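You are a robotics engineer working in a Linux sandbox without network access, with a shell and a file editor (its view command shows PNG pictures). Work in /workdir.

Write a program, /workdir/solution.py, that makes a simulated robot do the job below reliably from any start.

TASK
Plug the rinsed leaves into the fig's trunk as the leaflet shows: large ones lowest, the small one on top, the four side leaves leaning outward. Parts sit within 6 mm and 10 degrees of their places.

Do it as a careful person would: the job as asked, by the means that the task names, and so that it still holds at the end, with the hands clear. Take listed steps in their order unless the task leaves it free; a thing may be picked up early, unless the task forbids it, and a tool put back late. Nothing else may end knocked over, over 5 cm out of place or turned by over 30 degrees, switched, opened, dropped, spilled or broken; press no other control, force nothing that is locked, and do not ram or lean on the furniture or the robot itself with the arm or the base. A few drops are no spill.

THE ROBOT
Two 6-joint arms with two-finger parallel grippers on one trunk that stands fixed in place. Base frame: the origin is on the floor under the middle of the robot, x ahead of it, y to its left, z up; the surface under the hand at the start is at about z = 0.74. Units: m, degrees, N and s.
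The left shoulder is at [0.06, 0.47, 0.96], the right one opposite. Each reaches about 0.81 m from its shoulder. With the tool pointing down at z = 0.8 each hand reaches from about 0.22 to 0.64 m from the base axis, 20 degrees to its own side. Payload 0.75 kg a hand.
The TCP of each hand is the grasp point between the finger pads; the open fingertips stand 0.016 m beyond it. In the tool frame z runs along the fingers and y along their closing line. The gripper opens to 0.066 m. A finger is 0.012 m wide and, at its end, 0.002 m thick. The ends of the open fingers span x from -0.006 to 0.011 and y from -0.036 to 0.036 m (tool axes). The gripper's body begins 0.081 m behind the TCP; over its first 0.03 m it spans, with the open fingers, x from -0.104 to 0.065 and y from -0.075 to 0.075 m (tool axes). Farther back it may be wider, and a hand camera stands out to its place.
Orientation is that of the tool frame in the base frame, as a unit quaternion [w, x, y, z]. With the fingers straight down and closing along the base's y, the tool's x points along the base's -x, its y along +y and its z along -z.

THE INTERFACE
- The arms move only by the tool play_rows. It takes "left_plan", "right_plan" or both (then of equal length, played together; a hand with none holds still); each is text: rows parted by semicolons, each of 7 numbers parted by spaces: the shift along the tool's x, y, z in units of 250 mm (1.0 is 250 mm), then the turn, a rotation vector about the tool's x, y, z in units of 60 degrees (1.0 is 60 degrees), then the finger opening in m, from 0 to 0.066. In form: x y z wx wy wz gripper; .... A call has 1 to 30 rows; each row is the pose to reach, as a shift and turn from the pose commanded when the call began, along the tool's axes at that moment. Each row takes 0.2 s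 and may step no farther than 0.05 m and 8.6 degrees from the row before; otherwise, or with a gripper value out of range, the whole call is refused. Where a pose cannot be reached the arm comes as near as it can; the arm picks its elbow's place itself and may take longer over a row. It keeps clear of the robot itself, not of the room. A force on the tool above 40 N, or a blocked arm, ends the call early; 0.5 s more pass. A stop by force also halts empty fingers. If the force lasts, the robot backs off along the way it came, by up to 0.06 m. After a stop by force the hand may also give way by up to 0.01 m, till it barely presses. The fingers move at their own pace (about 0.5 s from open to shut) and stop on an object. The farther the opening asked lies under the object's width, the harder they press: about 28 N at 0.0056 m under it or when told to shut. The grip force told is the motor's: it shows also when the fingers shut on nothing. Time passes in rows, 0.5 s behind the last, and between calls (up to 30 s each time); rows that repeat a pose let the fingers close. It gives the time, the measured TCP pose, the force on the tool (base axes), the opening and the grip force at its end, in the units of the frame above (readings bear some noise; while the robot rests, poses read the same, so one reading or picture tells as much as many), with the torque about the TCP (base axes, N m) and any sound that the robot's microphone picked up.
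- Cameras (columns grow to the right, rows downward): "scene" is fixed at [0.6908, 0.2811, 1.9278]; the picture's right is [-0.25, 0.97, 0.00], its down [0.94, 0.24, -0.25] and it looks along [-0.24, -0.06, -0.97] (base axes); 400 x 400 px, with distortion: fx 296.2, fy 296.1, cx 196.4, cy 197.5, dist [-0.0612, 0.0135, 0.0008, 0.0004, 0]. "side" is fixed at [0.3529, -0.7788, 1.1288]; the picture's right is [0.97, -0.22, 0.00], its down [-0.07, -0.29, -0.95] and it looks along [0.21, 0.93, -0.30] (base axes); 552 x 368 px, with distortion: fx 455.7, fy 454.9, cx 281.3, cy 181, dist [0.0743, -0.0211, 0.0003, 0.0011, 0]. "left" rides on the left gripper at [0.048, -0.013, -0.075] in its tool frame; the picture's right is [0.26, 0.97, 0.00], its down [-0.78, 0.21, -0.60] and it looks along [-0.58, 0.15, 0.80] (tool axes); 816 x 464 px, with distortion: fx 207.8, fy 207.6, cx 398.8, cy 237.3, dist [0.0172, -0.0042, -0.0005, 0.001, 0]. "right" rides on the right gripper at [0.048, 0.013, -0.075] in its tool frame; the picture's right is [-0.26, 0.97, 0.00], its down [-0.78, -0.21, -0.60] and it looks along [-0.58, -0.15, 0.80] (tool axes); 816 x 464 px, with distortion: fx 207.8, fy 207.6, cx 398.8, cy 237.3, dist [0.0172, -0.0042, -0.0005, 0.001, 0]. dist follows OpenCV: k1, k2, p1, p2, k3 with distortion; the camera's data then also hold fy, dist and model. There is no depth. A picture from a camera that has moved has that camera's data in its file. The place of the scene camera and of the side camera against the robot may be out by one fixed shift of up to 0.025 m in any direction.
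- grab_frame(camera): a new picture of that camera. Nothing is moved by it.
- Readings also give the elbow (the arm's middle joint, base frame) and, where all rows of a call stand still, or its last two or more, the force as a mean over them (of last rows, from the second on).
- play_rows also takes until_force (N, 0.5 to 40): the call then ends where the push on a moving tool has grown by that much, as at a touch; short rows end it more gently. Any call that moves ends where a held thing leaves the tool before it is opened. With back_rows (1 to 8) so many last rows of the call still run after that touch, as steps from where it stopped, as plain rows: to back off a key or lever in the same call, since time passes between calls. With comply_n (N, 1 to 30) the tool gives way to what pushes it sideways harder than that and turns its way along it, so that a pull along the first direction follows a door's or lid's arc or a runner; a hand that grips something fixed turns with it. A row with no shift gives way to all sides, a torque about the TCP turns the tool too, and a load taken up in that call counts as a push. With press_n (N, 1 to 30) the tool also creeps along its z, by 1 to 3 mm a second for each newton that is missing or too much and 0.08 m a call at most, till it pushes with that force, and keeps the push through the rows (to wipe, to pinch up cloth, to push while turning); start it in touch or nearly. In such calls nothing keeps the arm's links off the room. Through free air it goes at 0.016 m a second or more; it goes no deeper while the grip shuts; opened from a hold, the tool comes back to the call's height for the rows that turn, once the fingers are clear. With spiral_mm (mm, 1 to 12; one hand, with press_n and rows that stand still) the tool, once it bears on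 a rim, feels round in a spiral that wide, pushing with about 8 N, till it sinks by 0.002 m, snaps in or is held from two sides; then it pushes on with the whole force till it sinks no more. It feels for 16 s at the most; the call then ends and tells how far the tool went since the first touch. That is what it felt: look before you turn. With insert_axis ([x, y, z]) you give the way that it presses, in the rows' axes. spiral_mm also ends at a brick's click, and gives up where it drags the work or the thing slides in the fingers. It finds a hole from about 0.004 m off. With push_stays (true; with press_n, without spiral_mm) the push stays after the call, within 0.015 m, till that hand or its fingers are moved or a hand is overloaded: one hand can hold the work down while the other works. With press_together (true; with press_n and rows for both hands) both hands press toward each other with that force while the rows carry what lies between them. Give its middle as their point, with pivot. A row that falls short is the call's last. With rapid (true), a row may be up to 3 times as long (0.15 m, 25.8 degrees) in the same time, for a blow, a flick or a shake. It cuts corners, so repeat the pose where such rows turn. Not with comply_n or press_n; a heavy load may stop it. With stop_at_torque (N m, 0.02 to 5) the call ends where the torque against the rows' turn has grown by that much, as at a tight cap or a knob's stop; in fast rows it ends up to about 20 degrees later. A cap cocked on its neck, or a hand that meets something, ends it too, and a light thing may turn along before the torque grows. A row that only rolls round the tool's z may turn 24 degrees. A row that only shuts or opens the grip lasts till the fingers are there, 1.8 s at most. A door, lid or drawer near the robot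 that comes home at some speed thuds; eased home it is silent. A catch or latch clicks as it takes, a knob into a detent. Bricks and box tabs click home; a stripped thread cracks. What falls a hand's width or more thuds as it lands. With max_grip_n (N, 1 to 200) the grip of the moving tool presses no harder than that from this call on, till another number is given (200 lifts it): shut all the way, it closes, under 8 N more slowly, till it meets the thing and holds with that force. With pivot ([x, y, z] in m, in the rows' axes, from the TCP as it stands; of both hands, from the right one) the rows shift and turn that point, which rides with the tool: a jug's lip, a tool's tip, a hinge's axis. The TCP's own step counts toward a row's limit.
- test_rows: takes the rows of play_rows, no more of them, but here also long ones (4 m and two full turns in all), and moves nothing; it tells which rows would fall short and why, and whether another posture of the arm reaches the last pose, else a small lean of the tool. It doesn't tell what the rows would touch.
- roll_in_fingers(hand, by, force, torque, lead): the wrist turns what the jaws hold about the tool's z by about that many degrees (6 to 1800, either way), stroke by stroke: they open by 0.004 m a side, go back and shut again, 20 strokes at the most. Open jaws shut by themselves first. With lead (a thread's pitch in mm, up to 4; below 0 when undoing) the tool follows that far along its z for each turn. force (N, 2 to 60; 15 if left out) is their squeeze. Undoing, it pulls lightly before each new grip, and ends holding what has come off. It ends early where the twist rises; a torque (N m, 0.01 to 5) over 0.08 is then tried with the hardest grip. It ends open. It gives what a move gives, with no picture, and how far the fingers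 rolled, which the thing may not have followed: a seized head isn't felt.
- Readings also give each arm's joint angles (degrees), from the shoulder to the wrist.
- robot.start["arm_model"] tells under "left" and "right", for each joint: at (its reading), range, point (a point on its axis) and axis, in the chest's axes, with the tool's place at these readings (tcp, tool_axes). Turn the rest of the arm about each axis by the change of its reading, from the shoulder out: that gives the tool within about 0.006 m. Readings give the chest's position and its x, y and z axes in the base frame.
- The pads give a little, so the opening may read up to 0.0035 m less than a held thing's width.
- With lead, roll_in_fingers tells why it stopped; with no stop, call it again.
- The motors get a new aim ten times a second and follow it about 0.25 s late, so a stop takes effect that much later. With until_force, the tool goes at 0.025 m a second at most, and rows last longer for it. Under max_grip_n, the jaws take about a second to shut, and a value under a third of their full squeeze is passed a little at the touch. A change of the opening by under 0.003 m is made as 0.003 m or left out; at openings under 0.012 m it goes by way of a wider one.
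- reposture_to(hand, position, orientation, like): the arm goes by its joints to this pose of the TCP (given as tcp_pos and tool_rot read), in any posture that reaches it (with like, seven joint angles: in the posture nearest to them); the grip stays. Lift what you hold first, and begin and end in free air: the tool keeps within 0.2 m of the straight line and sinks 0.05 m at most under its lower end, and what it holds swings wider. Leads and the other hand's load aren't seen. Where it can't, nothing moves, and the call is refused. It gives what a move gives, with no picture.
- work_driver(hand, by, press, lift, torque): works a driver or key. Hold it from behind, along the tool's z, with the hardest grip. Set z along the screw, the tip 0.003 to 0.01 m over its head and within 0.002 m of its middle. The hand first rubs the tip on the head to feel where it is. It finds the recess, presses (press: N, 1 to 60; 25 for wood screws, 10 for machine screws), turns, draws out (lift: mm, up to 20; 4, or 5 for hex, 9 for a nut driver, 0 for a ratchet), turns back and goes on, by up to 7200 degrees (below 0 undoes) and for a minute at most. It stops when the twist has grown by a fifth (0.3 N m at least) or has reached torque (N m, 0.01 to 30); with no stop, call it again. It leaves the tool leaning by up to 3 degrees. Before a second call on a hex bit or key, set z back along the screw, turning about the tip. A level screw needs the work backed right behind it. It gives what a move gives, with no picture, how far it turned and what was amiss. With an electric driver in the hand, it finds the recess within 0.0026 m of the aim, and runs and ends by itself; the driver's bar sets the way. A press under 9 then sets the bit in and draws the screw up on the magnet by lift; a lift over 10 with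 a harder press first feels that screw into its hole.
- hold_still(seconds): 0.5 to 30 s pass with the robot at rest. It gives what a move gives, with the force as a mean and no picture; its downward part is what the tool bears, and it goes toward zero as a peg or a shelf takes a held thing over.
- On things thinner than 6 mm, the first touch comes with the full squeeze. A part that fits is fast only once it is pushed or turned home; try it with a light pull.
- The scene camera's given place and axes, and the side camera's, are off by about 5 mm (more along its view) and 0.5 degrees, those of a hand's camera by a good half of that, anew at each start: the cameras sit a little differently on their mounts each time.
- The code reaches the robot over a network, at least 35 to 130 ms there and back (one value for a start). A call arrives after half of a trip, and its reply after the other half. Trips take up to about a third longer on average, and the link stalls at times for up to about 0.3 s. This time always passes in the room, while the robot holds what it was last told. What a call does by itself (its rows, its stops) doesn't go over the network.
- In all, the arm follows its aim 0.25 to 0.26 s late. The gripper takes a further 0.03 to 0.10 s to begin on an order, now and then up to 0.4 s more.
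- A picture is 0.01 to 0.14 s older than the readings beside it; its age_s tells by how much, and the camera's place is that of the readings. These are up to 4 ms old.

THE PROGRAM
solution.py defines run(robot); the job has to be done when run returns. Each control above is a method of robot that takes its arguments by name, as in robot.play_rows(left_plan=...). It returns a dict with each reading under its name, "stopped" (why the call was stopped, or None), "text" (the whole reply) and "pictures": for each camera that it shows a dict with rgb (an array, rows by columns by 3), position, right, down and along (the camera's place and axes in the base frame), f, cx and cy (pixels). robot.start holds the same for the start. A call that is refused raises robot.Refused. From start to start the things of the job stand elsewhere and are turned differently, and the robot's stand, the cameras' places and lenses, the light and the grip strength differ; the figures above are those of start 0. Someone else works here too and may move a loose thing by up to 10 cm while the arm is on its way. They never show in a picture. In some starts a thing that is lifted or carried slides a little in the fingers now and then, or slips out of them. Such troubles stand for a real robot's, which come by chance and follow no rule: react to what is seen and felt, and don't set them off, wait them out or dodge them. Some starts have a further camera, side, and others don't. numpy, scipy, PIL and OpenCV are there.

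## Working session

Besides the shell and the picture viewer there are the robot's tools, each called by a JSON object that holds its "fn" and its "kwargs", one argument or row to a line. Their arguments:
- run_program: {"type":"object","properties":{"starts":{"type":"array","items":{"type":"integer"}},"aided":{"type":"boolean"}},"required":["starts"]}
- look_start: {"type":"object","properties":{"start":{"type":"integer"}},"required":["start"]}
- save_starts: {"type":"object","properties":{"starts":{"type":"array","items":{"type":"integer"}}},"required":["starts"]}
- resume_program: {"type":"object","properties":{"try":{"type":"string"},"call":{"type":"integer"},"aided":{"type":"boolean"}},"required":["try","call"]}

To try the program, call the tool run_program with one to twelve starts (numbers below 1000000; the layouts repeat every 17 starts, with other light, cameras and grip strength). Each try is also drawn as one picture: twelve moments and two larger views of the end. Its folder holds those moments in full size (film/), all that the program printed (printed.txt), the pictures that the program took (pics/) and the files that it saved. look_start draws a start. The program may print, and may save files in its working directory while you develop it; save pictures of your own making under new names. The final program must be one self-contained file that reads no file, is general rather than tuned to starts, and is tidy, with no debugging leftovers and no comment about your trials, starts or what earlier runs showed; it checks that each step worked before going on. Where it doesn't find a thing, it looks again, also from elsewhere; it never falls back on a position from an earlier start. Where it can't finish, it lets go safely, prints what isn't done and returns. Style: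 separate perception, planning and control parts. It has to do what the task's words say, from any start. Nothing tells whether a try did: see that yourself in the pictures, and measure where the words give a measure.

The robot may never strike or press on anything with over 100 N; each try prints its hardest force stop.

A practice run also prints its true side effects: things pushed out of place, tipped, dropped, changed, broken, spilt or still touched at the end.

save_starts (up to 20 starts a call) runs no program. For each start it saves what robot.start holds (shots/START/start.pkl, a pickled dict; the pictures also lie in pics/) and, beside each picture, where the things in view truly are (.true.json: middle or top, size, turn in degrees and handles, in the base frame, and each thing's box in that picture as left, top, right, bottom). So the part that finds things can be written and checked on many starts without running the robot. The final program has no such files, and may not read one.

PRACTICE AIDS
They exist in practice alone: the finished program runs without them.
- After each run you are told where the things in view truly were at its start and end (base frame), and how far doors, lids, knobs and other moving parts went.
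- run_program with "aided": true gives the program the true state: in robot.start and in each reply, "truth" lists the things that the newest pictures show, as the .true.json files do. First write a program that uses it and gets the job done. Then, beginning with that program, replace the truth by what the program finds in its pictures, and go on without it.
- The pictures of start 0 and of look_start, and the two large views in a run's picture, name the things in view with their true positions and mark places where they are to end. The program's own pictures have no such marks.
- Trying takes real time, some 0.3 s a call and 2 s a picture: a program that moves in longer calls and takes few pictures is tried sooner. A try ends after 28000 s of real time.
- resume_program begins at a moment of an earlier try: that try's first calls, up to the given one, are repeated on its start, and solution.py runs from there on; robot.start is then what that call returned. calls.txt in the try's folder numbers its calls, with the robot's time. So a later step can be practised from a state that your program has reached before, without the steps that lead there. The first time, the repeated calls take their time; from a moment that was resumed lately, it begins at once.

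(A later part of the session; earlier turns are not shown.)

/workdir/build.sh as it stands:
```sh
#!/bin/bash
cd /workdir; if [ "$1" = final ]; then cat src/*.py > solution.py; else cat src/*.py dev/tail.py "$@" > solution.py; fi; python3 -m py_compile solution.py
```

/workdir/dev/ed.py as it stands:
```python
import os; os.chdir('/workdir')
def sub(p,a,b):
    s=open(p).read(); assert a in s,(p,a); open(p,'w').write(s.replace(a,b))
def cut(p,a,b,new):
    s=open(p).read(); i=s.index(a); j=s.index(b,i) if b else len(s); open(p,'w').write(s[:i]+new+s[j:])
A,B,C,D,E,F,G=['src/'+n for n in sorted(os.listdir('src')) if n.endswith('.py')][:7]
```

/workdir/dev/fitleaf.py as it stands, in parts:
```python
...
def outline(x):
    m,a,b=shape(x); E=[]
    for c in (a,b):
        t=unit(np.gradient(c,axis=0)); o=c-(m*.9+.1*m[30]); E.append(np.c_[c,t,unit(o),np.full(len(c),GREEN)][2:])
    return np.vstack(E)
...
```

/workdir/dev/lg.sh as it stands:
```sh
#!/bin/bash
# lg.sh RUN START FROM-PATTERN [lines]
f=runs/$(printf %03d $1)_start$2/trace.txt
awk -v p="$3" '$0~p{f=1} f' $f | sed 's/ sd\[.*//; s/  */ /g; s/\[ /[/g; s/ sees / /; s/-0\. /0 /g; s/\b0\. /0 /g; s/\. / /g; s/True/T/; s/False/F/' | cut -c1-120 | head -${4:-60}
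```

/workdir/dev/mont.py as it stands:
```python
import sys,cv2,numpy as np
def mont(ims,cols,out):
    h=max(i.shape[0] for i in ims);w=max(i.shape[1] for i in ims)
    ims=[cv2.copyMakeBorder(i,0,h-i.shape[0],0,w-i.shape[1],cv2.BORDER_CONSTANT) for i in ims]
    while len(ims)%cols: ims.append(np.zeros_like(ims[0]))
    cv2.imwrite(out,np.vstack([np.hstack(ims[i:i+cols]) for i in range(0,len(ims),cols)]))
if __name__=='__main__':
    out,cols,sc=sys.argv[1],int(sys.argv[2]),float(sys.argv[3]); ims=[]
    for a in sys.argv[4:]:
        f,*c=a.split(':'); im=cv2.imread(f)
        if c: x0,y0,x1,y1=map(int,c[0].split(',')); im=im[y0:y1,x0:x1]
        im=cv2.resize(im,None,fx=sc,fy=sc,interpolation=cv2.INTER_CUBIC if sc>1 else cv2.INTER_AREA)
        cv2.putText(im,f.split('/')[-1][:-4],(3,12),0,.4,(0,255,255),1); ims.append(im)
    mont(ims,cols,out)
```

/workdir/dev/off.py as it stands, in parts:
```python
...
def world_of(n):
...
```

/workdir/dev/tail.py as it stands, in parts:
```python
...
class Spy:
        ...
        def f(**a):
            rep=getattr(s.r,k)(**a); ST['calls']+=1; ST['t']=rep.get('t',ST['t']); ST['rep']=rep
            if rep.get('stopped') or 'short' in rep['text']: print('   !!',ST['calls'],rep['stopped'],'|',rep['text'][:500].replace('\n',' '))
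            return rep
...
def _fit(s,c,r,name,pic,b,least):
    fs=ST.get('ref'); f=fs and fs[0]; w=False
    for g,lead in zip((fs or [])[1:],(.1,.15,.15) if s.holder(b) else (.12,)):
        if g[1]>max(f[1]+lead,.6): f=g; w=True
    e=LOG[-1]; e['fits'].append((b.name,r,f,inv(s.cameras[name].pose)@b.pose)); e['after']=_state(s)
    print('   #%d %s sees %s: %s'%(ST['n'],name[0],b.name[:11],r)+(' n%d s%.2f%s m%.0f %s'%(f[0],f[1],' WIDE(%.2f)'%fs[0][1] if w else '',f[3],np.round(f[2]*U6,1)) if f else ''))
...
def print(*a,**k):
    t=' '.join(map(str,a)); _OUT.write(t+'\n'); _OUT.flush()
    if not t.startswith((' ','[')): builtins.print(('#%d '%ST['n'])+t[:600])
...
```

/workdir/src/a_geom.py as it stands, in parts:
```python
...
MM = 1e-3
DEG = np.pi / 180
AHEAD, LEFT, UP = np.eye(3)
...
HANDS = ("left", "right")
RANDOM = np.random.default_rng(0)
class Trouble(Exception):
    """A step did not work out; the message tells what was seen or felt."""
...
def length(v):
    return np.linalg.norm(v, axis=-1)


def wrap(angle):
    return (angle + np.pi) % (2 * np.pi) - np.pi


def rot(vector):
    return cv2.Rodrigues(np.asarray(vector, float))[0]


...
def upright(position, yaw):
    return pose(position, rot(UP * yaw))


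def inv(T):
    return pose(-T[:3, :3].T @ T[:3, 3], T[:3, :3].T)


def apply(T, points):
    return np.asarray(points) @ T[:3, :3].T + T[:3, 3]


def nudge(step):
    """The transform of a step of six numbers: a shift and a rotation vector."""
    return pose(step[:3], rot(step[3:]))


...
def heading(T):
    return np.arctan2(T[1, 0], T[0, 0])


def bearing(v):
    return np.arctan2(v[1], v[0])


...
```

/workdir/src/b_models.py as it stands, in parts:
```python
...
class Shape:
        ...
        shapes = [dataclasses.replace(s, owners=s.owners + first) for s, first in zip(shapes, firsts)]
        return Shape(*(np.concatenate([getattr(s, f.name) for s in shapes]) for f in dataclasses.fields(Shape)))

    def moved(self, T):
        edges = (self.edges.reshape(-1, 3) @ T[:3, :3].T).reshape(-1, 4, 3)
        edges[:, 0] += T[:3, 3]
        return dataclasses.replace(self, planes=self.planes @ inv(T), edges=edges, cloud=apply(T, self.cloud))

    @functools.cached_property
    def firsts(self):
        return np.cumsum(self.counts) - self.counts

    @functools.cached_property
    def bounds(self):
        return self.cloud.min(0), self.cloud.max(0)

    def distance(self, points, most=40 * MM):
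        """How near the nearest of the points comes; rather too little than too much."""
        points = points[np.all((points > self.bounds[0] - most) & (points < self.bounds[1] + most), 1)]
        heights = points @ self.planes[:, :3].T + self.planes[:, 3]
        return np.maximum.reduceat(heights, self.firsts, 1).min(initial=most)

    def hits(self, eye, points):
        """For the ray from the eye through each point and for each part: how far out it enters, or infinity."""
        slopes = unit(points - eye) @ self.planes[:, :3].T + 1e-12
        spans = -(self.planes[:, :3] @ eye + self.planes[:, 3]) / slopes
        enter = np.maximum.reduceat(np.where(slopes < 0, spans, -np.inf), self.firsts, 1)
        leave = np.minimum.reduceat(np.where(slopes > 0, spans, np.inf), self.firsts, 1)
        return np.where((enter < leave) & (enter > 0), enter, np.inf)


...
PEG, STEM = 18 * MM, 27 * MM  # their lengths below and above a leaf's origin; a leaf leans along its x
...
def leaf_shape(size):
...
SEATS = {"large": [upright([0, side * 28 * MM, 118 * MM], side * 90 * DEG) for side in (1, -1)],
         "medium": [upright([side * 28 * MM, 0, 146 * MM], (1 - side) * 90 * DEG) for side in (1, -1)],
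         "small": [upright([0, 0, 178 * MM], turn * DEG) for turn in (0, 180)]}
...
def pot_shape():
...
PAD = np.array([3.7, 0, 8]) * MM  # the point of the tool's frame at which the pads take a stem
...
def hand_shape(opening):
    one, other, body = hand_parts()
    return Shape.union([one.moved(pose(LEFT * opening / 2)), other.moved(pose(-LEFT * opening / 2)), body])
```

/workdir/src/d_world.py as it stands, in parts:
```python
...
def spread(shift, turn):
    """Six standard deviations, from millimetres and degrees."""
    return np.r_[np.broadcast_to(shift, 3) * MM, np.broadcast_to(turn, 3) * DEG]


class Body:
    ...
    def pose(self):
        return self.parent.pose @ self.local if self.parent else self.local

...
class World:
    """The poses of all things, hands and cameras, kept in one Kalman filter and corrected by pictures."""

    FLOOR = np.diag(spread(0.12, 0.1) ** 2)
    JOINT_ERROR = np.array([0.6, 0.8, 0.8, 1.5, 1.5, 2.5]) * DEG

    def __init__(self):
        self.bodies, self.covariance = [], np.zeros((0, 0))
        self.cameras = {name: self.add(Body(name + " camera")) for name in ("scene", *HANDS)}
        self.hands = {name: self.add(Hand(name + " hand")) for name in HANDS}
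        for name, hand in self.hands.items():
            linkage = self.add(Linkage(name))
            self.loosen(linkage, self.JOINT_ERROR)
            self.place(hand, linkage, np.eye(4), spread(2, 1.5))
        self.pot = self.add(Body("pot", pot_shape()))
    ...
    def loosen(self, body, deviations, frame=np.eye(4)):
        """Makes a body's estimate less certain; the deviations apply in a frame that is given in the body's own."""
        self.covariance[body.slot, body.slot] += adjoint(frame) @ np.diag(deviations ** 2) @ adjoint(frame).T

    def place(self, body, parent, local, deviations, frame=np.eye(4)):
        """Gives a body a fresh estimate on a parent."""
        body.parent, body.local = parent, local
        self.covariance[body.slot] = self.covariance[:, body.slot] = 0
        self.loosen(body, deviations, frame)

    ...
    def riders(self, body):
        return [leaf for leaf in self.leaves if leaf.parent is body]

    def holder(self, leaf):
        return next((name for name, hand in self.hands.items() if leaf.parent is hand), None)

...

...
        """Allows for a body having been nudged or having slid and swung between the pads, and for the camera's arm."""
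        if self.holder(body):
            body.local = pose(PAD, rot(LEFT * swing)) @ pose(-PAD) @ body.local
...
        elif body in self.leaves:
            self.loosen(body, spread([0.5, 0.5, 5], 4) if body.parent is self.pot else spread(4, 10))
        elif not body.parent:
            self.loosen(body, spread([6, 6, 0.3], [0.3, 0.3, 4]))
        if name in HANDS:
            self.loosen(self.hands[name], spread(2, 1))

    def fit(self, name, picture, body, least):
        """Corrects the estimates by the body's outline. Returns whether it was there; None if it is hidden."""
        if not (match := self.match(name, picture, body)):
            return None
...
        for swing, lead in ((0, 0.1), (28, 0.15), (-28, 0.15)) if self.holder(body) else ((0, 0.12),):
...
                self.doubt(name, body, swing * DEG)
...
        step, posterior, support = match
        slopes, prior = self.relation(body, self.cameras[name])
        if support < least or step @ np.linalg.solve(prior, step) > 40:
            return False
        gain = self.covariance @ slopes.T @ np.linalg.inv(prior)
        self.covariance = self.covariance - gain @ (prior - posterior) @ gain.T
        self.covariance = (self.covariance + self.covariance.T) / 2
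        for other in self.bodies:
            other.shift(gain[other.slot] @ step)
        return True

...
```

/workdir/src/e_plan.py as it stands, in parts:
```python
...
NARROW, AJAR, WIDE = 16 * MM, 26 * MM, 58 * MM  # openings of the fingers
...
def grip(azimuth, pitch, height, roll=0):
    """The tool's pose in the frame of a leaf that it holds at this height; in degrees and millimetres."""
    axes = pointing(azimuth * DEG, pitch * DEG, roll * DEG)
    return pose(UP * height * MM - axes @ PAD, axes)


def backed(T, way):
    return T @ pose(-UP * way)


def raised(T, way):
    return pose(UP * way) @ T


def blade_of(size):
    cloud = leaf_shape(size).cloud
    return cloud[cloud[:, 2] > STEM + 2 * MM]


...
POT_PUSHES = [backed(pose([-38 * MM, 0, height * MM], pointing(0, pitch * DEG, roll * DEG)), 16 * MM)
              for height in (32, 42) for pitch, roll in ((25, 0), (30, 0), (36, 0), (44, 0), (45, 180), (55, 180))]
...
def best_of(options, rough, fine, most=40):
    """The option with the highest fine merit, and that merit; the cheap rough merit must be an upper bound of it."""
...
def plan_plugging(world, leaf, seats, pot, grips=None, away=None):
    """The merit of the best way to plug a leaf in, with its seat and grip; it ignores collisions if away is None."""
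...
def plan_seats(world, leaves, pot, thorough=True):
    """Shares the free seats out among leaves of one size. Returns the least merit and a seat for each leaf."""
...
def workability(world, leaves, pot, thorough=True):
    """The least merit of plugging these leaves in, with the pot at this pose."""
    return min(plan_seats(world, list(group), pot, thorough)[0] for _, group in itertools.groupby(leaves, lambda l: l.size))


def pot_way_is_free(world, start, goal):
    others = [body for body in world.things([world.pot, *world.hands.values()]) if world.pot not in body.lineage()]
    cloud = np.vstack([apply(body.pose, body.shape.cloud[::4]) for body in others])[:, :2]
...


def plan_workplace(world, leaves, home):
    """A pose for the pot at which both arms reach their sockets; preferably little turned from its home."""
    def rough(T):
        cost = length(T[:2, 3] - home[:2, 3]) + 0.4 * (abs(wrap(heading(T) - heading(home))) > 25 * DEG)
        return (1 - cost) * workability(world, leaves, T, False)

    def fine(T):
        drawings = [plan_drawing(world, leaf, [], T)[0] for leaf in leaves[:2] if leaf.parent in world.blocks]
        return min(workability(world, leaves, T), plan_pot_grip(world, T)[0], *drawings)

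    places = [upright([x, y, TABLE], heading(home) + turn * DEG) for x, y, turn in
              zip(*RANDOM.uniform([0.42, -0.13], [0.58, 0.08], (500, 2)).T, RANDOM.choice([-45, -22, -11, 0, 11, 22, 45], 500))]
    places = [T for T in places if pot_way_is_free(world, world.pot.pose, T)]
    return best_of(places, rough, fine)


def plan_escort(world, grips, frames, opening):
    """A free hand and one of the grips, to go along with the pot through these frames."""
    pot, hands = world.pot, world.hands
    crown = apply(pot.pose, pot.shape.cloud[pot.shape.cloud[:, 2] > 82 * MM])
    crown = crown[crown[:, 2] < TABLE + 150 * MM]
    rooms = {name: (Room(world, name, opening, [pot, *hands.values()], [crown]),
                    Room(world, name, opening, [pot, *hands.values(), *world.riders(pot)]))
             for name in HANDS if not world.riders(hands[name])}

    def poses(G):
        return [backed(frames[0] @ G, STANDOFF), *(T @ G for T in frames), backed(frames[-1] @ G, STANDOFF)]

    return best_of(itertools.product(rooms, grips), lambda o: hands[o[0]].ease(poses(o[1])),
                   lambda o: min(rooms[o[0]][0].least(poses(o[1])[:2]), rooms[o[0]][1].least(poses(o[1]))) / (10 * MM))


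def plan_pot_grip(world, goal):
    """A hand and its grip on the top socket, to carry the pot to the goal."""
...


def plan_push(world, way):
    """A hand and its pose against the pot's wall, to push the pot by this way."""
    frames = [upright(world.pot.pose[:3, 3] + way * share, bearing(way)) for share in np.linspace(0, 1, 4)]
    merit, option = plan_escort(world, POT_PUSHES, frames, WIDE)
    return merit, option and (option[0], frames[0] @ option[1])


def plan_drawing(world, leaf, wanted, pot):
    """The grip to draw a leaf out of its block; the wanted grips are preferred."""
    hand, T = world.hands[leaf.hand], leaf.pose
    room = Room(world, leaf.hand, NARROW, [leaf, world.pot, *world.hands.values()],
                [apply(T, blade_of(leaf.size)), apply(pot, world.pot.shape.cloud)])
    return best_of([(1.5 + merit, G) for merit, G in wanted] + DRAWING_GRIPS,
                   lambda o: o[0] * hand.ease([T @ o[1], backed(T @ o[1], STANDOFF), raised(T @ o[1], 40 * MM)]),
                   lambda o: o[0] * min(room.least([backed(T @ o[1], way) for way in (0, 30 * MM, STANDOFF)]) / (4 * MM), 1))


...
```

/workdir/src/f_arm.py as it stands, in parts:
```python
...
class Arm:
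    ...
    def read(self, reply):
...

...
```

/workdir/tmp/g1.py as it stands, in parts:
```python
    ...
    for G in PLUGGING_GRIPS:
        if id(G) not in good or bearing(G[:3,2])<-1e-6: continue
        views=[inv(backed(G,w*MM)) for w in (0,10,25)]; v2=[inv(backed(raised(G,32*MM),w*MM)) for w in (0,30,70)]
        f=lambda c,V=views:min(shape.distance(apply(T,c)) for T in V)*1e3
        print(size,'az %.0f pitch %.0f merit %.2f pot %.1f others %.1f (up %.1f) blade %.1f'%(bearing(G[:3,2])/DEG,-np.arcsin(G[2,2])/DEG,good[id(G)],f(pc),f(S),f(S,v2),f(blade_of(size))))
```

```bash
cd /workdir; dev/lg.sh 24 27 't788 .*put_pot' 70; cat tmp/t4.py
```

```text
[c562 t788 r995 cpu93] put_pot_back 
 [c562 t788 r996 cpu93] travel left
 #247 l pot: T n242 s0.82 m1 [-2.9 3.8 3.5 0.2 1.7 -0.9]
 glide l [-0.7 1 -0.3 0.4] F [-2 4 2.]
 #248 l pot: T n302 s0.85 m0 [0 -0.3 0.2 0.1 -0.1 0.1]
 glide l [-0.7 -0.8 0.7 0.1] F [-3 5 4.]
 glide l [-8.4 -7.5 -0.3 0.9] F [-5 2 1.]
 glide l [-0.3 0.6 -3.9 0.3] F [4 -7 -6.]
 #249 l pot: T n225 s0.82 m3 [-3.8 0.9 0.3 0.2 -1.5 -1.6]
[c572 t823 r1026 cpu99] survey 
 #250 s pot: T n448 s0.70 m1 [0.6 0.7 -0.2 0 0 0.7]
 #250 s long block: T n137 s0.84 m0 [0 0 0.1 0 0 0 ]
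 #250 s short block: T n39 s0.82 m0 [-0.1 0 0.1 0 0 0 ]
 [c573 t823 r1027 cpu100] rest left
 [c575 t838 r1039 cpu107] rest right
 #251 s large leaf : T n71 s0.83 m0 [0 0 0 0.1 0.1 0.1]
 #251 s large leaf : T n71 s0.93 m1 [0.1 -0.4 -0.1 0.1 0.1 -0.6]
 #251 s medium leaf: T n62 s0.94 WIDE(0.82) m1 [-0.1 0.1 3.5 -2.1 1.4 2.3]
 #251 s medium leaf: T n61 s0.88 m4 [0.1 0.3 0.9 -2.4 -2.2 -0.3]
 #251 s small leaf : T n127 s0.65 m0 [-0.1 0.1 0.1 -0.2 -0.1 0.1]
[c578 t847 r1043 cpu107] inspect 
[c578 t847 r1043 cpu107] survey 
 #252 s pot: T n469 s0.75 m0 [-0.1 0.2 -0.1 0.1 0 0 ]
 #252 s long block: T n127 s0.87 m0 [0 0 0.1 0 0 0 ]
 #252 s short block: T n85 s0.79 m1 [-0.1 -0.2 0 0 0 0 ]
 [c579 t847 r1044 cpu107] rest left
 [c579 t847 r1044 cpu107] rest right
 #253 s large leaf : T n69 s0.85 m0 [0 0 0 0.1 0 0.1]
 #253 s large leaf : T n73 s0.84 m0 [0 -0.1 -0.1 0 0 -0.2]
 #253 s medium leaf: T n65 s0.93 m0 [0 0 0.7 0.1 0.1 0.1]
 #253 s medium leaf: T n61 s0.88 m1 [0.1 0 0.2 -0.3 0.1 0 ]
 #253 s small leaf : T n130 s0.62 m0 [0 0 0 -0.1 0 0.1]
[c580 t847 r1045 cpu108] inspect 
[c580 t847 r1045 cpu108] survey 
 #254 s pot: T n457 s0.80 m0 [-0.1 0.1 0 0 0 0 ]
 #254 s long block: T n127 s0.86 m0 [0 0 0.1 0 0 0 ]
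 #254 s short block: T n85 s0.79 m1 [-0.1 -0.2 0 0 0 0 ]
[c581 t847 r1045 cpu108] plant medium leaf of the long block
 [c581 t847 r1045 cpu108] take left medium leaf of the long block pot
 [c581 t847 r1045 cpu108] travel left
 #255 l pot: T n234 s0.75 m1 [3.6 2.6 -0.8 0.6 0.5 -0.1]
 glide l [-0.9 0 0.7 0.2] F [-6 5 2.]
 #256 l pot: T n235 s0.84 m2 [-1.7 0.3 0.2 -0.1 0.7 -0.4]
 glide l [-0.2 0.2 0.7 0.3] F [-5 5 3.]
 #257 l pot: T n216 s0.93 m0 [-0.1 0.2 0.3 0 0 -0.1]
 glide l [-0.5 -0.2 0.8 0.3] F [-5 7 2.]
 #258 l pot: T n212 s0.91 m0 [0.4 0.5 0.5 0.1 0 0 ]
 settle [1.1 -0.3 0.8 0.4] x1 [0.2 -0.2 -1.2 0.3]
 #259 l pot: T n231 s0.88 m0 [0.3 -0.2 -0.2 -0.1 0 0.1]
 settle [1.2 -0.3 -0.8 0.3] x1 [0 -0.4 0 0.2]
 #260 l pot: T n217 s0.91 m0 [0 0.1 0.1 0 0 0 ]
 grip l 0 -> 0.007
[c595 t868 r1059 cpu110] push_home medium leaf of the long block
 glide l [0.8 0 6.2 0.8] F [-1 1 -1.]
 glide l [1 -1.1 11.4 1.4] F [-8 10 7.]
 glide l [0.8 -1.4 17.2 2 ] F [-8 8 10.]
 glide l [1.8 -3.3 25.8 2.9] F [-8 9 13.]
 glide l [0.1 0 0.4 0.1] F [-1 1 -0.]
 [c600 t879 r1068 cpu110] let_go left
 grip l 0.016 -> 0.016
 glide l [-0.3 -0.3 -4.2 0.4] F [6 -7 -6.]
 glide l [-0.3 0.2 -2.2 0.5] F [5 -5 -5.]
 #261 l pot: T n231 s0.88 m1 [-3.1 -2.3 -0.7 -0.7 0.3 -0.4]
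 #261 l medium leaf: T n64 s0.91 m1 [0.2 0.1 1 -0.3 1.9 0.5]
[c604 t885 r1072 cpu110] survey 
 #262 s pot: T n454 s0.71 m0 [0.3 0.5 0 -0.1 0.1 -0.1]
 #262 s long block: T n121 s0.64 m0 [0 0 0 0 0 0.]
 #262 s short block: T n85 s0.79 m0 [-0.1 -0.2 0 0 0 0 ]
 [c605 t885 r1073 cpu110] rest left
 [c606 t890 r1075 cpu111] rest right
exec(open('/workdir/dev/off.py').read())
print(Chain('left').joints(rest_pose('left'))/DEG)
for size in SEATS: print(size,[(*ap(G),round(float(m),2)) for m,G in plugging_grips(size) if ap(G)[0]>0])
for n in map(int,sys.argv[1:]):
    W=world_of(n); t=time.time(); home=W.pot.pose
    m,T=plan_workplace(W,W.leaves,home); print(n,'home',home[:2,3],round(wrap(2*heading(home))/2/DEG),'->',round(m,2),T[:2,3],round(wrap(heading(T)-heading(home))/DEG),round(time.time()-t,1),end=' ')
    m,(h,G)=plan_pot_grip(W,T); print(h,ap(G),round(m,2),end=' | '); W.pot.local=T
    for k,l in enumerate(W.leaves):
        m0,seats=plan_seats(W,[x for x in W.leaves[k:] if x.size==l.size],T); m,(_,seat,G)=plan_plugging(W,l,seats[:1],T,away=[])
        wanted=[(a,g) for a,g in plugging_grips(l.size) if plan_plugging(W,l,free_seats(W,l.size) if l.size=='small' else [seat],T,[(a,g)],[])[0]>.5]
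        md,(_,D)=plan_drawing(W,l,wanted,T)
        print(l.size[0],l.hand[0],round(m,2),ap(G),round(md,2),ap(D),end=' | '); W.place(l,W.pot,seat,spread(1,1))
    print(flush=True)
```

```bash
cd /workdir; python3 - <<'EOF'
exec(open('dev/ed.py').read())
cut(D,'    def doubt(self','        step, posterior, support = match','''    def doubt(self, name, body, swing):
        """Allows for the camera's arm having given way, and for a body having been nudged or having slid in the pads."""
        if name in HANDS:
            self.loosen(self.hands[name], spread(2, 1))
        if swing is not None:
            body.local = pose(PAD, rot(LEFT * swing * DEG)) @ pose(-PAD) @ body.local
            self.loosen(body, spread([4, 0.4, 4], [1.5, 12, 1.5]), inv(body.local) @ pose(PAD))
            self.loosen(body, spread(0, [0, 0, 4]))
        elif body in self.riders(self.pot):
            self.loosen(body, spread([0.5, 0.5, 5], 4))
        elif not body.parent:
            self.loosen(body, spread(4, 10) if body in self.leaves else spread([6, 6, 0.3], [0.3, 0.3, 4]))

    def fit(self, name, picture, body, least):
        """Corrects the estimates by the body's outline. Returns whether it was there; None if it is hidden."""
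        if not (match := self.match(name, picture, body)):
            return None
        before = best = self.covariance, body.local
        for swing, lead in self.DOUBTS if self.holder(body) else [(None, 0.12)]:
            if (bar := max(match[2] + lead, 0.6)) < 0.95:
                self.covariance, body.local = before[0].copy(), before[1]
                self.doubt(name, body, swing)
                if (wider := self.match(name, picture, body)) and wider[2] > bar:
                    match, best = wider, (self.covariance, body.local)
        self.covariance, body.local = best
''')
sub(D,"    JOINT_ERROR = np.array([0.6, 0.8, 0.8, 1.5, 1.5, 2.5]) * DEG\n","    JOINT_ERROR = np.array([0.6, 0.8, 0.8, 1.5, 1.5, 2.5]) * DEG\n    DOUBTS = (None, 0.03), (0, 0.08), (28, 0.15), (-28, 0.15)  # how a held leaf may have swung; the gain in fit this takes\n")
sub('dev/tail.py',"(.1,.15,.15)","(.03,.08,.15,.15)")
EOF
V=1 python3 tmp/slip.py 2>&1| grep -v turn; ZERO=1 V=1 python3 tmp/slip.py 2>&1 | grep -v 'turn\|ret\|Runt'
```

```text
relative ok 0.78 87 cases; ok after 1 round 0.83, after 2 0.92; time 4.1
[[ 17.  110.    0.    3.5   2.1   3.2   1.7   3.2   1.7   3.3   1.4   4.4]
 [ 17.  154.    0.    3.1 -16.8   5.6   2.2   4.6   1.6   4.5   0.7   3.9]
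 [ 17.  241.    0.    4.1   7.2   2.4   1.6   2.6   1.8   8.9   2.3   4.4]
 [ 18.  105.    0.    2.2  21.4   2.    2.6   1.9   2.6   3.    0.5   3.8]
 [ 19.   17.    0.    7.6 -20.4   1.4   1.2   1.1   1.    3.4   2.    5.1]
 [ 19.  150.    0.    4.2  13.2   5.3   7.6   3.3   2.5   3.3   2.8   3.6]
 [ 20.   17.    0.    4.8  -7.6   1.5   1.1   1.4   1.2   6.3   1.2   4. ]
 [ 20.  220.    1.    7.5  -8.3   4.    1.1   1.3   1.6   5.2   0.7   6. ]
 [ 21.   61.    0.    3.2   8.6   6.2   6.4   5.8   4.8  10.9   3.4   5.6]
 [ 22.   18.    0.    3.2  -8.2   1.    0.5   0.8   0.4   2.7   1.    4.9]
 [ 23.   17.    0.    5.8 -18.6   1.8   0.6   1.9   0.8   4.3   2.2   5.1]
 [ 24.  132.    0.    7.2 -20.7   0.6   0.5   0.3   0.3   2.6   0.8   4.2]
 [ 25.   17.    0.    2.  -14.2   1.2   1.3   1.5   1.3   6.5   2.8   3.8]
 [ 25.   60.    0.    7.9  14.3   7.9   5.3   2.4   2.8   2.9   1.5   5.2]
 [ 27.   42.    1.    2.1  -6.    0.5   4.5   0.5   1.9   2.7   1.8   4.3]
 [ 28.   16.    0.    7.3  23.9   1.9   3.9   2.3   3.7   3.5   0.6   3.9]
 [ 28.   70.    0.    4.   28.6  20.   30.6   5.4   4.    6.1   2.3   2.2]
 [ 28.  152.    0.    2.5  11.7   4.9   7.1   2.2   0.7   3.1   1.4   1.8]
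 [ 28.  196.    0.    4.  -32.    0.9   4.9   0.7   4.    4.5   3.8   1.1]]
relative ok 0.86 87 cases; ok after 1 round 0.97, after 2 0.95; time 3.9
[[ 17.  110.    0.    0.    0.    3.5   2.8   3.2   2.2   3.6   1.1   4.6]
 [ 19.   66.    0.    0.    0.    0.3   1.6   0.2   0.6   2.7   0.4   4.7]
 [ 20.   17.    0.    0.    0.    0.2   2.5   0.6   0.6   6.9   2.3   4.2]
 [ 20.  220.    1.    0.    0.    0.8   6.5   5.5   3.4   6.1   2.4   6.3]
 [ 21.  149.    0.    0.    0.    2.5   3.3   2.7   2.8   2.6   1.7   3.5]
 [ 22.   18.    0.    0.    0.    0.2   3.9   0.2   3.2   2.6   2.7   4. ]
 [ 23.   17.    0.    0.    0.    0.3   2.3   0.1   0.1   3.1   1.2   5.2]
 [ 24.  132.    0.    0.    0.    0.2   0.7   0.3   0.5   3.2   0.1   4.7]
 [ 24.  235.    0.    0.    0.    1.3   1.5   0.8   1.9   2.9   1.7   4. ]
 [ 25.   17.    0.    0.    0.    0.3   0.4   0.8   0.2   6.7   0.8   4.3]
 [ 28.   70.    0.    0.    0.    0.2   1.5   0.1   0.3   3.    0.7   2. ]
 [ 28.  152.    0.    0.    0.    0.3   1.8   0.4   1.    3.4   1.1   1.3]]
```

```bash
cd /workdir; python3 - <<'EOF'
exec(open('dev/ed.py').read())
sub(D,"(0, 0.08), (28","(0, 0.1), (28"); sub('dev/tail.py',"(.03,.08,.15,.15)","(.03,.1,.15,.15)")
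cut(E,'@functools.cache\ndef surroundings','@functools.cache\ndef plugging_grips','''@functools.cache
def surroundings(size):
    """The points of the plant around a socket, in the frame of its seat; the leaves that are in may droop and sway."""
    seat, clouds = SEATS[size][0], [pot_shape().cloud]
    for earlier in ("large",) if size == "large" else ("large", "medium"):
        clouds += [apply(T @ nudge(spread(0, sway)), leaf_shape(earlier).cloud) for T in SEATS[earlier] if T is not seat
                   for sway in (0, [0, 4, 2], [0, 4, -2])]
    return apply(inv(seat), np.vstack(clouds))


def finger_room(size, G):
    """The room that a grip leaves the hand as it brings a leaf over its socket, lets go of it and draws back."""
    going = [inv(backed(G, way * MM)) for way in (0, 10, 25)]
    coming = [inv(backed(raised(G, PEG + rise * MM), way * MM)) for way, rise in ((0, -6), (0, 8), (25, 12), (60, 14))]
    shape = hand_shape(NARROW)
    return min(*(shape.distance(apply(T, surroundings(size))) for T in going + coming),
               *(shape.distance(apply(T, blade_of(size))) + 1.5 * MM for T in going))


''')
s=open('tmp/g1.py').read().replace("if id(G) not in good or bearing(G[:3,2])<-1e-6: continue","if size=='large' or finger_room(size,G)<.5*MM or bearing(G[:3,2])<-1e-6: continue").replace("good[id(G)]","good.get(id(G),0)").replace("(up %.1f) blade %.1f'","(up %.1f) blade %.1f room %.1f'").replace("f(blade_of(size))))","f(blade_of(size)),finger_room(size,G)*1e3))")
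open('tmp/g1.py','w').write(s)
EOF
python3 tmp/g1.py
```

```text
medium az 142 pitch -0 merit 0.00 pot 6.8 others 10.8 (up 2.0) blade 7.0 room 2.0
medium az 150 pitch -0 merit 0.96 pot 6.6 others 13.6 (up 12.6) blade 7.1 room 6.6
medium az 150 pitch 8 merit 0.98 pot 6.7 others 9.1 (up 12.3) blade 6.5 room 6.7
medium az 150 pitch 16 merit 0.85 pot 6.5 others 8.3 (up 13.2) blade 4.3 room 5.8
medium az 158 pitch -0 merit 0.97 pot 6.7 others 19.5 (up 19.5) blade 7.3 room 6.7
medium az 158 pitch 8 merit 0.98 pot 6.7 others 19.1 (up 20.9) blade 6.8 room 6.7
medium az 158 pitch 16 merit 0.94 pot 6.5 others 16.7 (up 22.4) blade 4.9 room 6.4
medium az 165 pitch -0 merit 0.99 pot 6.8 others 20.9 (up 22.4) blade 7.4 room 6.8
medium az 165 pitch 8 merit 0.99 pot 6.8 others 21.4 (up 24.1) blade 7.0 room 6.8
medium az 165 pitch 16 merit 0.94 pot 6.4 others 21.8 (up 25.7) blade 5.6 room 6.4
medium az 172 pitch -0 merit 0.96 pot 6.6 others 20.4 (up 24.6) blade 7.4 room 6.6
medium az 172 pitch 8 merit 0.98 pot 6.7 others 22.3 (up 26.2) blade 7.2 room 6.7
medium az 172 pitch 16 merit 0.94 pot 6.5 others 23.3 (up 27.3) blade 5.8 room 6.5
medium az 180 pitch -0 merit 0.97 pot 6.6 others 21.3 (up 26.1) blade 7.7 room 6.6
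medium az 180 pitch 8 merit 0.98 pot 6.7 others 22.1 (up 27.8) blade 7.5 room 6.7
medium az 180 pitch 16 merit 0.95 pot 6.5 others 23.0 (up 27.9) blade 6.0 room 6.5
small az 90 pitch 45 merit 0.00 pot 7.6 others 5.3 (up 26.4) blade 0.4 room 1.9
small az 98 pitch 45 merit 0.83 pot 7.5 others 4.1 (up 24.5) blade 1.9 room 3.4
small az 105 pitch 45 merit 1.00 pot 7.4 others 5.4 (up 21.6) blade 2.6 room 4.1
small az 112 pitch 45 merit 0.98 pot 7.5 others 4.0 (up 17.2) blade 3.0 room 4.0
```

```bash
cd /workdir; cat > tmp/g3.py <<'EOF'
exec(open('/workdir/dev/off.py').read())
for roll in (0,180):
  for h in (15,19):
    print('roll',roll,'h',h)
    for pitch in (25,30,35,40,45,50,55,60):
        print('  p',pitch,' '.join('%5.1f'%(finger_room('small',grip(az,pitch,h,roll))*1e3) for az in range(60,151,10)))
EOF
python3 tmp/g3.py
```

```text
roll 0 h 15
  p 25 -14.1 -14.9 -14.9 -15.0 -14.9 -14.9 -14.1 -11.3 -14.0 -14.0
  p 30 -14.2 -14.5 -14.4 -14.1 -14.3 -14.6 -14.2 -11.4 -14.0 -13.5
  p 35 -11.3 -10.9  -9.6  -9.0 -10.6 -10.9 -11.3  -9.2 -10.6 -12.2
  p 40  -3.7  -3.3  -4.1  -2.3  -4.1  -3.3  -4.3  -7.2  -5.8  -8.0
  p 45  -1.6   0.5   2.1   2.7   2.1   2.0  -1.6  -3.6  -2.6 -11.1
  p 50  -1.3  -1.1   0.0   0.7   2.0   3.3  -0.1  -0.3  -2.0  -9.7
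  p 55  -2.3  -1.3  -2.4  -0.4   0.2   0.5   1.0   1.0   0.1  -6.7
  p 60  -3.7  -3.0  -1.9  -1.7  -2.5  -1.8  -1.6  -2.0  -2.4  -4.8
roll 0 h 19
  p 25 -15.0 -15.0 -15.0 -14.7 -14.8 -14.9 -15.0  -9.6 -13.8 -13.9
  p 30 -13.8 -14.3 -13.0 -12.8 -12.7 -14.3 -13.8  -9.5 -13.6 -13.5
  p 35  -8.0  -7.6  -6.5  -6.3  -7.5  -7.6  -8.0  -6.9  -7.6  -8.9
  p 40  -1.8  -0.7  -1.8   0.5  -1.8  -0.7  -1.5  -4.1  -3.6  -7.1
  p 45  -0.9   0.3   1.5   1.9   3.8   4.8  -0.4  -1.7  -1.7  -9.7
  p 50  -1.8  -1.0  -0.4   0.9   1.1   1.8   2.3   0.6   0.0  -7.1
  p 55  -1.8  -2.3  -1.6  -1.4  -0.7  -0.1   0.2  -0.8  -0.8  -5.2
  p 60  -4.1  -3.6  -1.8  -2.9  -2.9  -2.6  -2.2  -3.6  -2.9  -3.5
roll 180 h 15
  p 25  -4.9  -8.7 -16.6 -16.6 -16.9  -8.7  -4.9 -11.0 -14.0 -13.9
  p 30  -3.8  -8.7 -16.8 -16.5 -16.8  -8.7  -3.8 -11.4 -14.0 -14.0
  p 35  -2.6  -7.0 -15.6 -16.5 -15.6  -7.0  -2.6 -10.8 -13.9 -13.7
  p 40  -2.3  -2.7 -10.4 -13.2 -10.4  -2.7  -2.3  -8.7 -10.3 -11.7
  p 45  -2.7   1.3  -4.1  -6.5  -4.1   1.8  -2.7  -7.0  -4.9  -5.4
  p 50  -1.7  -0.0   2.2   2.8   3.4   4.0  -1.3  -1.9  -2.4  -1.6
  p 55  -2.1  -0.9  -0.1   0.5   1.6   2.5   1.4  -0.1  -1.4  -1.1
  p 60  -2.0  -1.8  -1.3   0.3  -0.1   0.1  -0.6  -0.1  -0.9  -1.6
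roll 180 h 19
  p 25  -3.8  -8.7 -17.0 -16.6 -16.8  -8.7  -3.8  -9.6 -13.8 -13.9
  p 30  -2.0  -8.7 -16.7 -16.5 -16.8  -8.7  -2.0  -9.5 -13.8 -13.9
  p 35  -3.3  -6.3 -14.6 -15.7 -14.6  -6.3  -3.3  -8.8 -13.1 -12.9
  p 40  -2.5  -0.6  -8.3 -11.0  -8.3  -1.2  -2.5  -6.2  -7.2  -8.6
  p 45  -1.9   2.4  -2.4  -3.6  -2.1   4.2  -2.0  -4.2  -3.6  -2.6
  p 50  -0.2   0.8   1.7   2.0   4.0   4.8  -0.2  -0.6  -0.4  -0.5
  p 55  -1.6  -0.5  -0.4   0.1   1.0   1.3   2.0   0.6  -0.2  -1.1
  p 60  -1.4  -2.0  -1.5  -1.9  -0.8  -0.9  -0.6  -0.9  -0.9  -1.7
```

```bash
cd /workdir; python3 - <<'EOF'
exec(open('dev/ed.py').read())
cut(E,'def plan_workplace','def plan_escort','''def astray(T, home):
    """How far a thing stands from its home, and by how much it is turned."""
    return length((T - home)[:2, 3]), abs(wrap(heading(T) - heading(home)))


def plan_workplace(world, leaves, home):
    """A pose for the pot at which the arms reach these leaves' sockets. The last one should be near its home."""
    def rough(T):
        distance, turn = astray(T, home)
        cost = distance + 0.12 * turn if len(leaves) > 1 else 4 * max(distance, 15 * MM) + 1.5 * max(turn, 6 * DEG)
        return np.exp(-cost) * min(workability(world, leaves, T, False), 0.9)

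    def fine(T):
        drawings = [plan_drawing(world, leaf, [], T)[0] for leaf in leaves[:2] if leaf.parent in world.blocks]
        return min(workability(world, leaves, T), plan_pot_grip(world, T)[0], *drawings)

    offsets = RANDOM.uniform([-0.2, -0.13, -50 * DEG], [0, 0.15, 50 * DEG], (700, 3))
    offsets[::2] *= RANDOM.uniform(0.1, 0.7, (350, 1))
    places = [upright(home[:3, 3] + [x, y, 0], heading(home) + turn) for x, y, turn in offsets]
    return best_of([T for T in places if pot_way_is_free(world, world.pot.pose, T)], rough, fine)


''')
cut(E,'def plan_push','def plan_drawing','''def plan_push(world, home):
    """A hand, its pose against the pot's wall, and the way to push, which brings the pot nearer to its home."""
    pot = world.pot.pose
    for turn in np.array([0, 15, -15, 30, -30, 45, -45]) * DEG:
        way = rot(UP * turn) @ ((home - pot)[:3, 3] * [1, 1, 0]) * np.cos(turn)
        if pot_way_is_free(world, pot, pose(way) @ pot):
            frames = [upright(pot[:3, 3] + way * share, bearing(way)) for share in np.linspace(0, 1, 4)]
            merit, option = plan_escort(world, POT_PUSHES, frames, WIDE)
            if merit > 0.3:
                return option[0], frames[0] @ option[1], way
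    raise Trouble("there is no room to push the pot back")


''')
EOF
cat > tmp/t4.py <<'EOF'
import os; os.environ['OMP_NUM_THREADS']=os.environ['OPENBLAS_NUM_THREADS']='1'
exec(open('/workdir/dev/off.py').read())
ap=lambda G:(round(bearing(G[:3,2])/DEG),round(-np.arcsin(G[2,2])/DEG))
def job(n):
    W=world_of(n); t=time.time(); home=W.pot.pose; o=['%d home %s %d'%(n,home[:2,3],round(wrap(2*heading(home))/2/DEG))]
    for k,l in enumerate(W.leaves):
        if k in (0,4):
            pres=workability(W,W.leaves[k:max(k+1,4)],W.pot.pose)
            m,T=plan_workplace(W,W.leaves[k:max(k+1,4)],home)
            if m>0:
                m2,(h,G)=plan_pot_grip(W,T); o.append('\n   now %.2f -> %.2f %s %d %s %s %.2f t%.0f|'%(pres,m,((T-home)[:2,3]*1e3).round(),round(wrap(heading(T)-heading(home))/DEG),h[0],ap(G),m2,time.time()-t)); W.pot.local=T
            else: o.append('\n   now %.2f NO PLACE'%pres)
        T=W.pot.pose; m0,seats=plan_seats(W,[x for x in W.leaves[k:] if x.size==l.size],T); m,opt=plan_plugging(W,l,seats[:1],T,away=[])
        if not opt: o.append('FAIL'); break
        o.append('%s%s %.2f %s|'%(l.size[0],l.hand[0],m,ap(opt[2]))); W.place(l,W.pot,opt[1],spread(1,1))
    if astray(W.pot.pose,home)[0]>.035:
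        try: h,P,way=plan_push(W,home); o.append('push %s left %.0f'%(h,length((home-W.pot.pose)[:2,3]-way[:2])*1e3))
        except Trouble: o.append('NO PUSH')
    return ' '.join(o)
import multiprocessing as mp
for r in mp.Pool(2).imap(job,map(int,sys.argv[1:])): print(r,flush=True)
EOF
time python3 tmp/t4.py $(seq 0 16)
```

```text
0 home [ 0.59 -0.05] 5 
   now -inf -> 0.75 [-95.   5.] 43 r (0, 10) 1.00 t5| ll 1.00 (135, 0)| lr 0.98 (128, 8)| ml 0.91 (-150, 16)| mr 1.00 (-165, 0)| 
   now 1.00 -> 0.37 [-26.  17.] 5 r (0, -10) 0.37 t10| sl 0.63 (112, 45)|
1 home [ 0.58 -0.07] 14 
   now -inf -> 0.77 [-46.  36.] 48 r (0, 10) 1.00 t5| ll 1.00 (135, 0)| lr 0.98 (112, 8)| ml 0.99 (-150, 8)| mr 1.00 (-165, 0)| 
   now 0.83 -> 0.37 [-17.  35.] 5 r (0, -10) 0.37 t10| sl 0.60 (105, 45)| push left left 28
2 home [ 0.59 -0.04] 11 
   now -inf -> 0.73 [-118.   11.] 42 r (0, 10) 1.00 t3| ll 1.00 (-150, 0)| lr 0.98 (128, 8)| ml 1.00 (-150, 0)| mr 1.00 (-165, 0)| 
   now 1.00 -> 0.37 [-11.  25.] -3 r (0, -10) 0.37 t6| sl 0.63 (112, 45)|
3 home [ 0.61 -0.04] -26 
   now -inf -> 0.80 [-60.   3.] -30 l (180, 10) 1.00 t4| ll 0.98 (-112, 8)| lr 1.00 (135, 0)| ml 1.00 (-165, 0)| mr 0.98 (150, 8)| 
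   now -inf -> 0.37 [-68.  58.] 2 l (180, -10) 0.37 t6| sl 0.77 (112, 45)| push left left 0
4 home [ 0.6  -0.07] -34 
   now -inf -> 0.82 [-61.  -8.] -16 r (-90, 10) 1.00 t3| ll 0.98 (-112, 8)| lr 1.00 (135, 0)| ml 1.00 (-165, 0)| mr 0.98 (150, 8)| 
   now -inf -> 0.37 [-126.   39.] 6 l (180, -10) 0.37 t4| sl 0.98 (112, 45)| push right left 0
5 home [ 0.62 -0.1 ] 0 
   now -inf -> 0.74 [-101.   -9.] -46 r (90, 20) 0.75 t3| ll 0.98 (-112, 8)| lr 1.00 (135, 0)| ml 1.00 (-165, 0)| mr 0.98 (150, 8)| 
   now -inf -> 0.37 [-70.  76.] -6 l (0, -10) 0.37 t5| sl 0.81 (112, 45)| push right left 73
6 home [ 0.58 -0.03] 24 
   now -inf -> 0.80 [-42.  14.] 29 l (-90, 10) 1.00 t4| ll 1.00 (135, 0)| lr 0.98 (112, 8)| ml 0.89 (-150, 16)| mr 1.00 (-165, 0)| 
   now 1.00 -> 0.37 [-7.  8.] -3 r (0, -10) 0.37 t6| sl 0.89 (105, 45)|
7 home [ 0.61 -0.1 ] -23 
   now -inf -> 0.80 [-77. -19.] -19 r (-90, 10) 1.00 t4| ll 0.98 (-112, 8)| lr 1.00 (135, 0)| ml 1.00 (-165, 0)| mr 0.84 (150, 16)| 
   now -inf -> 0.37 [-85.  63.] 7 l (180, -10) 0.37 t6| sl 0.74 (112, 45)| push right left 53
8 home [ 0.62 -0.05] -32 
   now -inf -> 0.81 [-68. -17.] -20 r (-90, 10) 1.00 t3| ll 0.95 (-112, 16)| lr 1.00 (135, 0)| ml 1.00 (-165, 0)| mr 0.98 (150, 8)| 
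   now -inf -> 0.37 [-99. 104.] -4 l (180, -10) 0.37 t5| sl 0.72 (112, 45)| push left left 37
9 home [ 0.6  -0.07] -19 
   now -inf -> 0.79 [-88. -19.] -22 r (-90, 10) 1.00 t5| ll 1.00 (-120, 0)| lr 1.00 (135, 0)| ml 1.00 (-165, 0)| mr 0.98 (150, 8)| 
   now -inf -> 0.37 [-70.  49.] 4 l (180, -10) 0.37 t8| sl 0.82 (112, 45)| push left left 0
10 home [ 0.6  -0.08] -35 
   now -inf -> 0.82 [-68. -23.] -8 r (-90, 10) 1.00 t4| ll 0.98 (-112, 8)| lr 1.00 (135, 0)| ml 1.00 (-165, 0)| mr 0.91 (150, 8)| 
   now -inf -> 0.37 [-102.   83.] 5 l (180, -10) 0.37 t5| sl 0.98 (112, 45)| push left left 34
11 home [ 0.58 -0.02] -15 
   now -inf -> 0.79 [-48. -21.] -36 l (180, 10) 1.00 t3| ll 0.99 (-120, 8)| lr 1.00 (135, 0)| ml 1.00 (-165, 0)| mr 0.98 (150, 8)| 
   now -inf -> 0.32 [-22.  10.] 7 l (180, 0) 0.32 t6| sl 0.60 (112, 45)|
12 home [ 0.63 -0.09] 29 
   now -inf -> 0.75 [-97.  -2.] 38 r (0, 10) 1.00 t3| ll 1.00 (135, 0)| lr 0.98 (112, 8)| ml 0.99 (-150, 8)| mr 1.00 (-165, 0)| 
   now -inf -> 0.37 [-59.  57.] -2 r (0, -10) 0.37 t5| sl 0.53 (98, 45)| push right left 58
13 home [ 0.64 -0.08] -7 
   now -inf -> 0.70 [-161.  -76.] -33 r (0, 20) 0.97 t4| ll 0.99 (-120, 8)| lr 1.00 (135, 0)| ml 0.99 (165, 0)| mr 0.84 (150, 16)| 
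   now -inf -> 0.37 [-76.  81.] -3 l (0, -10) 0.37 t7| sl 0.65 (112, 45)| NO PUSH
14 home [ 0.61 -0.09] -24 
   now -inf -> 0.79 [-86. -34.] -18 r (-90, 10) 1.00 t3| ll 0.98 (-112, 8)| lr 1.00 (135, 0)| ml 1.00 (-165, 0)| mr 0.84 (150, 16)| 
   now -inf -> 0.37 [-102.   37.] 12 l (180, -10) 0.37 t4| sl 0.84 (112, 45)| push right left 0
15 home [ 0.61 -0.07] -28 
   now -inf -> 0.80 [-74. -25.] -18 r (-90, 10) 1.00 t3| ll 0.98 (-112, 8)| lr 1.00 (135, 0)| ml 1.00 (-165, 0)| mr 0.97 (150, 8)| 
   now -inf -> 0.37 [-92.  55.] 5 l (180, -10) 0.37 t4| sl 0.61 (112, 45)| push left left 0
16 home [ 0.6  -0.08] -27 
   now -inf -> 0.80 [-63.  21.] -24 r (-90, 10) 1.00 t4| ll 0.99 (-112, 0)| lr 1.00 (135, 0)| ml 1.00 (-165, 0)| mr 0.98 (150, 8)| 
   now -inf -> 0.37 [-74.  82.] 0 l (180, -10) 0.37 t6| sl 0.63 (112, 45)| push left left 29
real	0m56.487s
user	1m47.347s
sys	0m0.173s
```

```bash
cd /workdir; cat > tmp/g4.py <<'EOF'
exec(open('/workdir/dev/off.py').read())
S=np.vstack([apply(T@nudge(spread(0,sw)),leaf_shape(z).cloud) for z in SEATS for T in SEATS[z] for sw in (0,[0,4,2],[0,4,-2])]); P=pot_shape().cloud; P=P[P[:,2]<.15]
def room(G):
    a=min(hand_shape(o).distance(apply(inv(backed(G,w*MM)),C)) for C in (S,P) for o,w in ((.026,0),(.026,15),(.026,35),(.026,70)))
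    b=min(hand_shape(.012).distance(apply(inv(G),C)) for C in (S[length(S[:,:2])>.008],P))
    return '%5.1f/%4.1f'%(a*1e3,b*1e3)
for az in (0,90):
  for roll in (0,180):
    for h in (160,163,167):
        print('az',az,'roll',roll,'h',h,' '.join(room(grip(az,p,h,roll)) for p in ((-30,-25,-20,-15,-10,-5,0) if az==0 else (-10,0,10,20,30,40,50))))
EOF
python3 tmp/g4.py; dev/lg.sh 24 25 't587 .*shift_pot' 32
```

```text
az 0 roll 0 h 160 -10.3/-10.3  -5.1/-5.1   0.9/ 0.9   5.9/ 2.5   6.7/ 3.1   2.4/ 2.2  -3.3/-3.3
az 0 roll 0 h 163 -10.8/-10.8  -5.1/-5.1  -0.1/-0.1   5.4/ 3.2   6.1/ 2.4   2.5/ 0.3  -2.9/-2.9
az 0 roll 0 h 167 -11.4/-11.4  -5.4/-5.4   1.7/ 1.7   5.2/ 1.4   3.0/ 0.2   2.7/-1.0  -2.4/-3.4
az 0 roll 180 h 160  -5.8/-5.8   3.2/ 1.3   3.7/ 1.7   4.6/ 1.7   5.4/ 2.0   6.0/ 2.7   0.6/ 0.6
az 0 roll 180 h 163  -5.2/-5.2   3.7/ 2.0   5.5/ 2.8   6.3/ 3.2   6.6/ 3.1   4.2/ 3.2  -2.0/-2.0
az 0 roll 180 h 167  -6.2/-6.2   3.9/ 3.6   5.4/ 3.5   5.8/ 3.6   6.4/ 3.5   1.0/ 1.0  -4.5/-4.5
az 90 roll 0 h 160 -15.9/-15.9 -11.9/-11.9 -21.0/-21.0 -21.0/-21.0 -11.5/-7.9 -15.0/-14.9 -11.8/-11.8
az 90 roll 0 h 163 -16.0/-16.0 -14.3/-14.3 -21.0/-21.0 -20.4/-20.4 -13.9/-6.5 -15.0/-15.0 -10.2/-10.2
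az 90 roll 0 h 167 -16.0/-16.0 -17.6/-17.6 -21.0/-21.0 -16.7/-16.7 -14.4/-8.7 -14.2/-13.4  -7.6/-7.6
az 90 roll 180 h 160 -14.9/-14.9 -14.5/-12.8 -18.3/-17.6 -21.0/-21.0 -20.0/-20.0 -16.1/-15.6 -15.3/-15.3
az 90 roll 180 h 163 -14.9/-14.9 -14.5/-10.9 -20.5/-17.4 -21.0/-21.0 -17.4/-17.4 -16.5/-16.5 -14.8/-14.8
az 90 roll 180 h 167 -15.0/-15.0 -14.5/-8.7 -20.8/-19.5 -21.0/-21.0 -15.8/-15.8 -17.2/-17.2 -14.1/-14.1
[c412 t587 r761 cpu77] shift_pot 
 [c412 t587 r765 cpu79] take left pot pot
 [c412 t587 r765 cpu79] travel left
 #188 l pot: T n259 s0.67 m1 [-1.5 -3.9 -2.1 -1.6 0.5 -0.3]
 glide l [0.6 0.8 -0.9 0.2] F [-3 3 3.]
 #189 l pot: T n236 s0.72 m0 [-0.1 0.3 -0.1 0.2 0.1 -0.2]
 glide l [-0.1 0 0.3 0.2] F [-4 3 2.]
 #190 l pot: T n218 s0.70 m0 [-0.5 -0.1 0.2 0 0.2 -0.1]
 glide l [0.6 0.4 1.1 0.2] F [-4 4 3.]
 #191 l pot: T n193 s0.69 m0 [0.2 0 0 0 0.1 -0.1]
 settle [0 0.8 1.7 0.3] x1 [0 0 -0.2 0.4]
 #192 l pot: T n214 s0.70 m0 [0.3 0.2 0 0.1 0 0 ]
 grip l 0 -> 0.0118
 glide l [-1.8 1.8 -15.7 1.8] F [7 -6 -10.]
 glide l [-1.4 1.3 -19.3 2.3] F [2 -2 -10.]
 glide l [-1.2 1.1 -23 2.4] F [4 -2 -13.]
 glide l [-0.9 1.1 -27 3.1] F [4 -4 -13.]
 glide l [-1.4 1.6 -30.8 3.3] F [6 -4 -17.]
 glide l [-1.5 1.2 -34.5 3.5] F [6 -6 -16.]
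 glide l [-1.3 1.1 -38.4 4.1] F [5 -4 -18.]
 glide l [-0.3 2.5 -17.5 2.1] F [-5 8 -6.]
 glide l [0.4 1.4 2.3 0.4] F [-6 7 4.]
 [c433 t635 r814 cpu83] let_go left
 grip l 0.036000000000000004 -> 0.0357
 glide l [-0.5 0 -3.5 0.2] F [2 -4 -4.]
 glide l [-0.1 0.5 -2.3 0.2] F [5 -6 -5.]
 #193 l pot: T n266 s0.77 m1 [4.6 2.5 0.1 0.8 0.1 -0.2]
[c437 t642 r820 cpu84] draw small leaf of the long block
 [c437 t642 r820 cpu84] take left small leaf of the long block long block
 [c437 t642 r820 cpu84] travel left
 #194 l long block: T n318 s0.98 m1 [-2.5 1.2 2.3 0.4 -0.2 0.5]
 glide l [-0.6 -0.4 -2.2 0.3] F [-2 3 3.]
```

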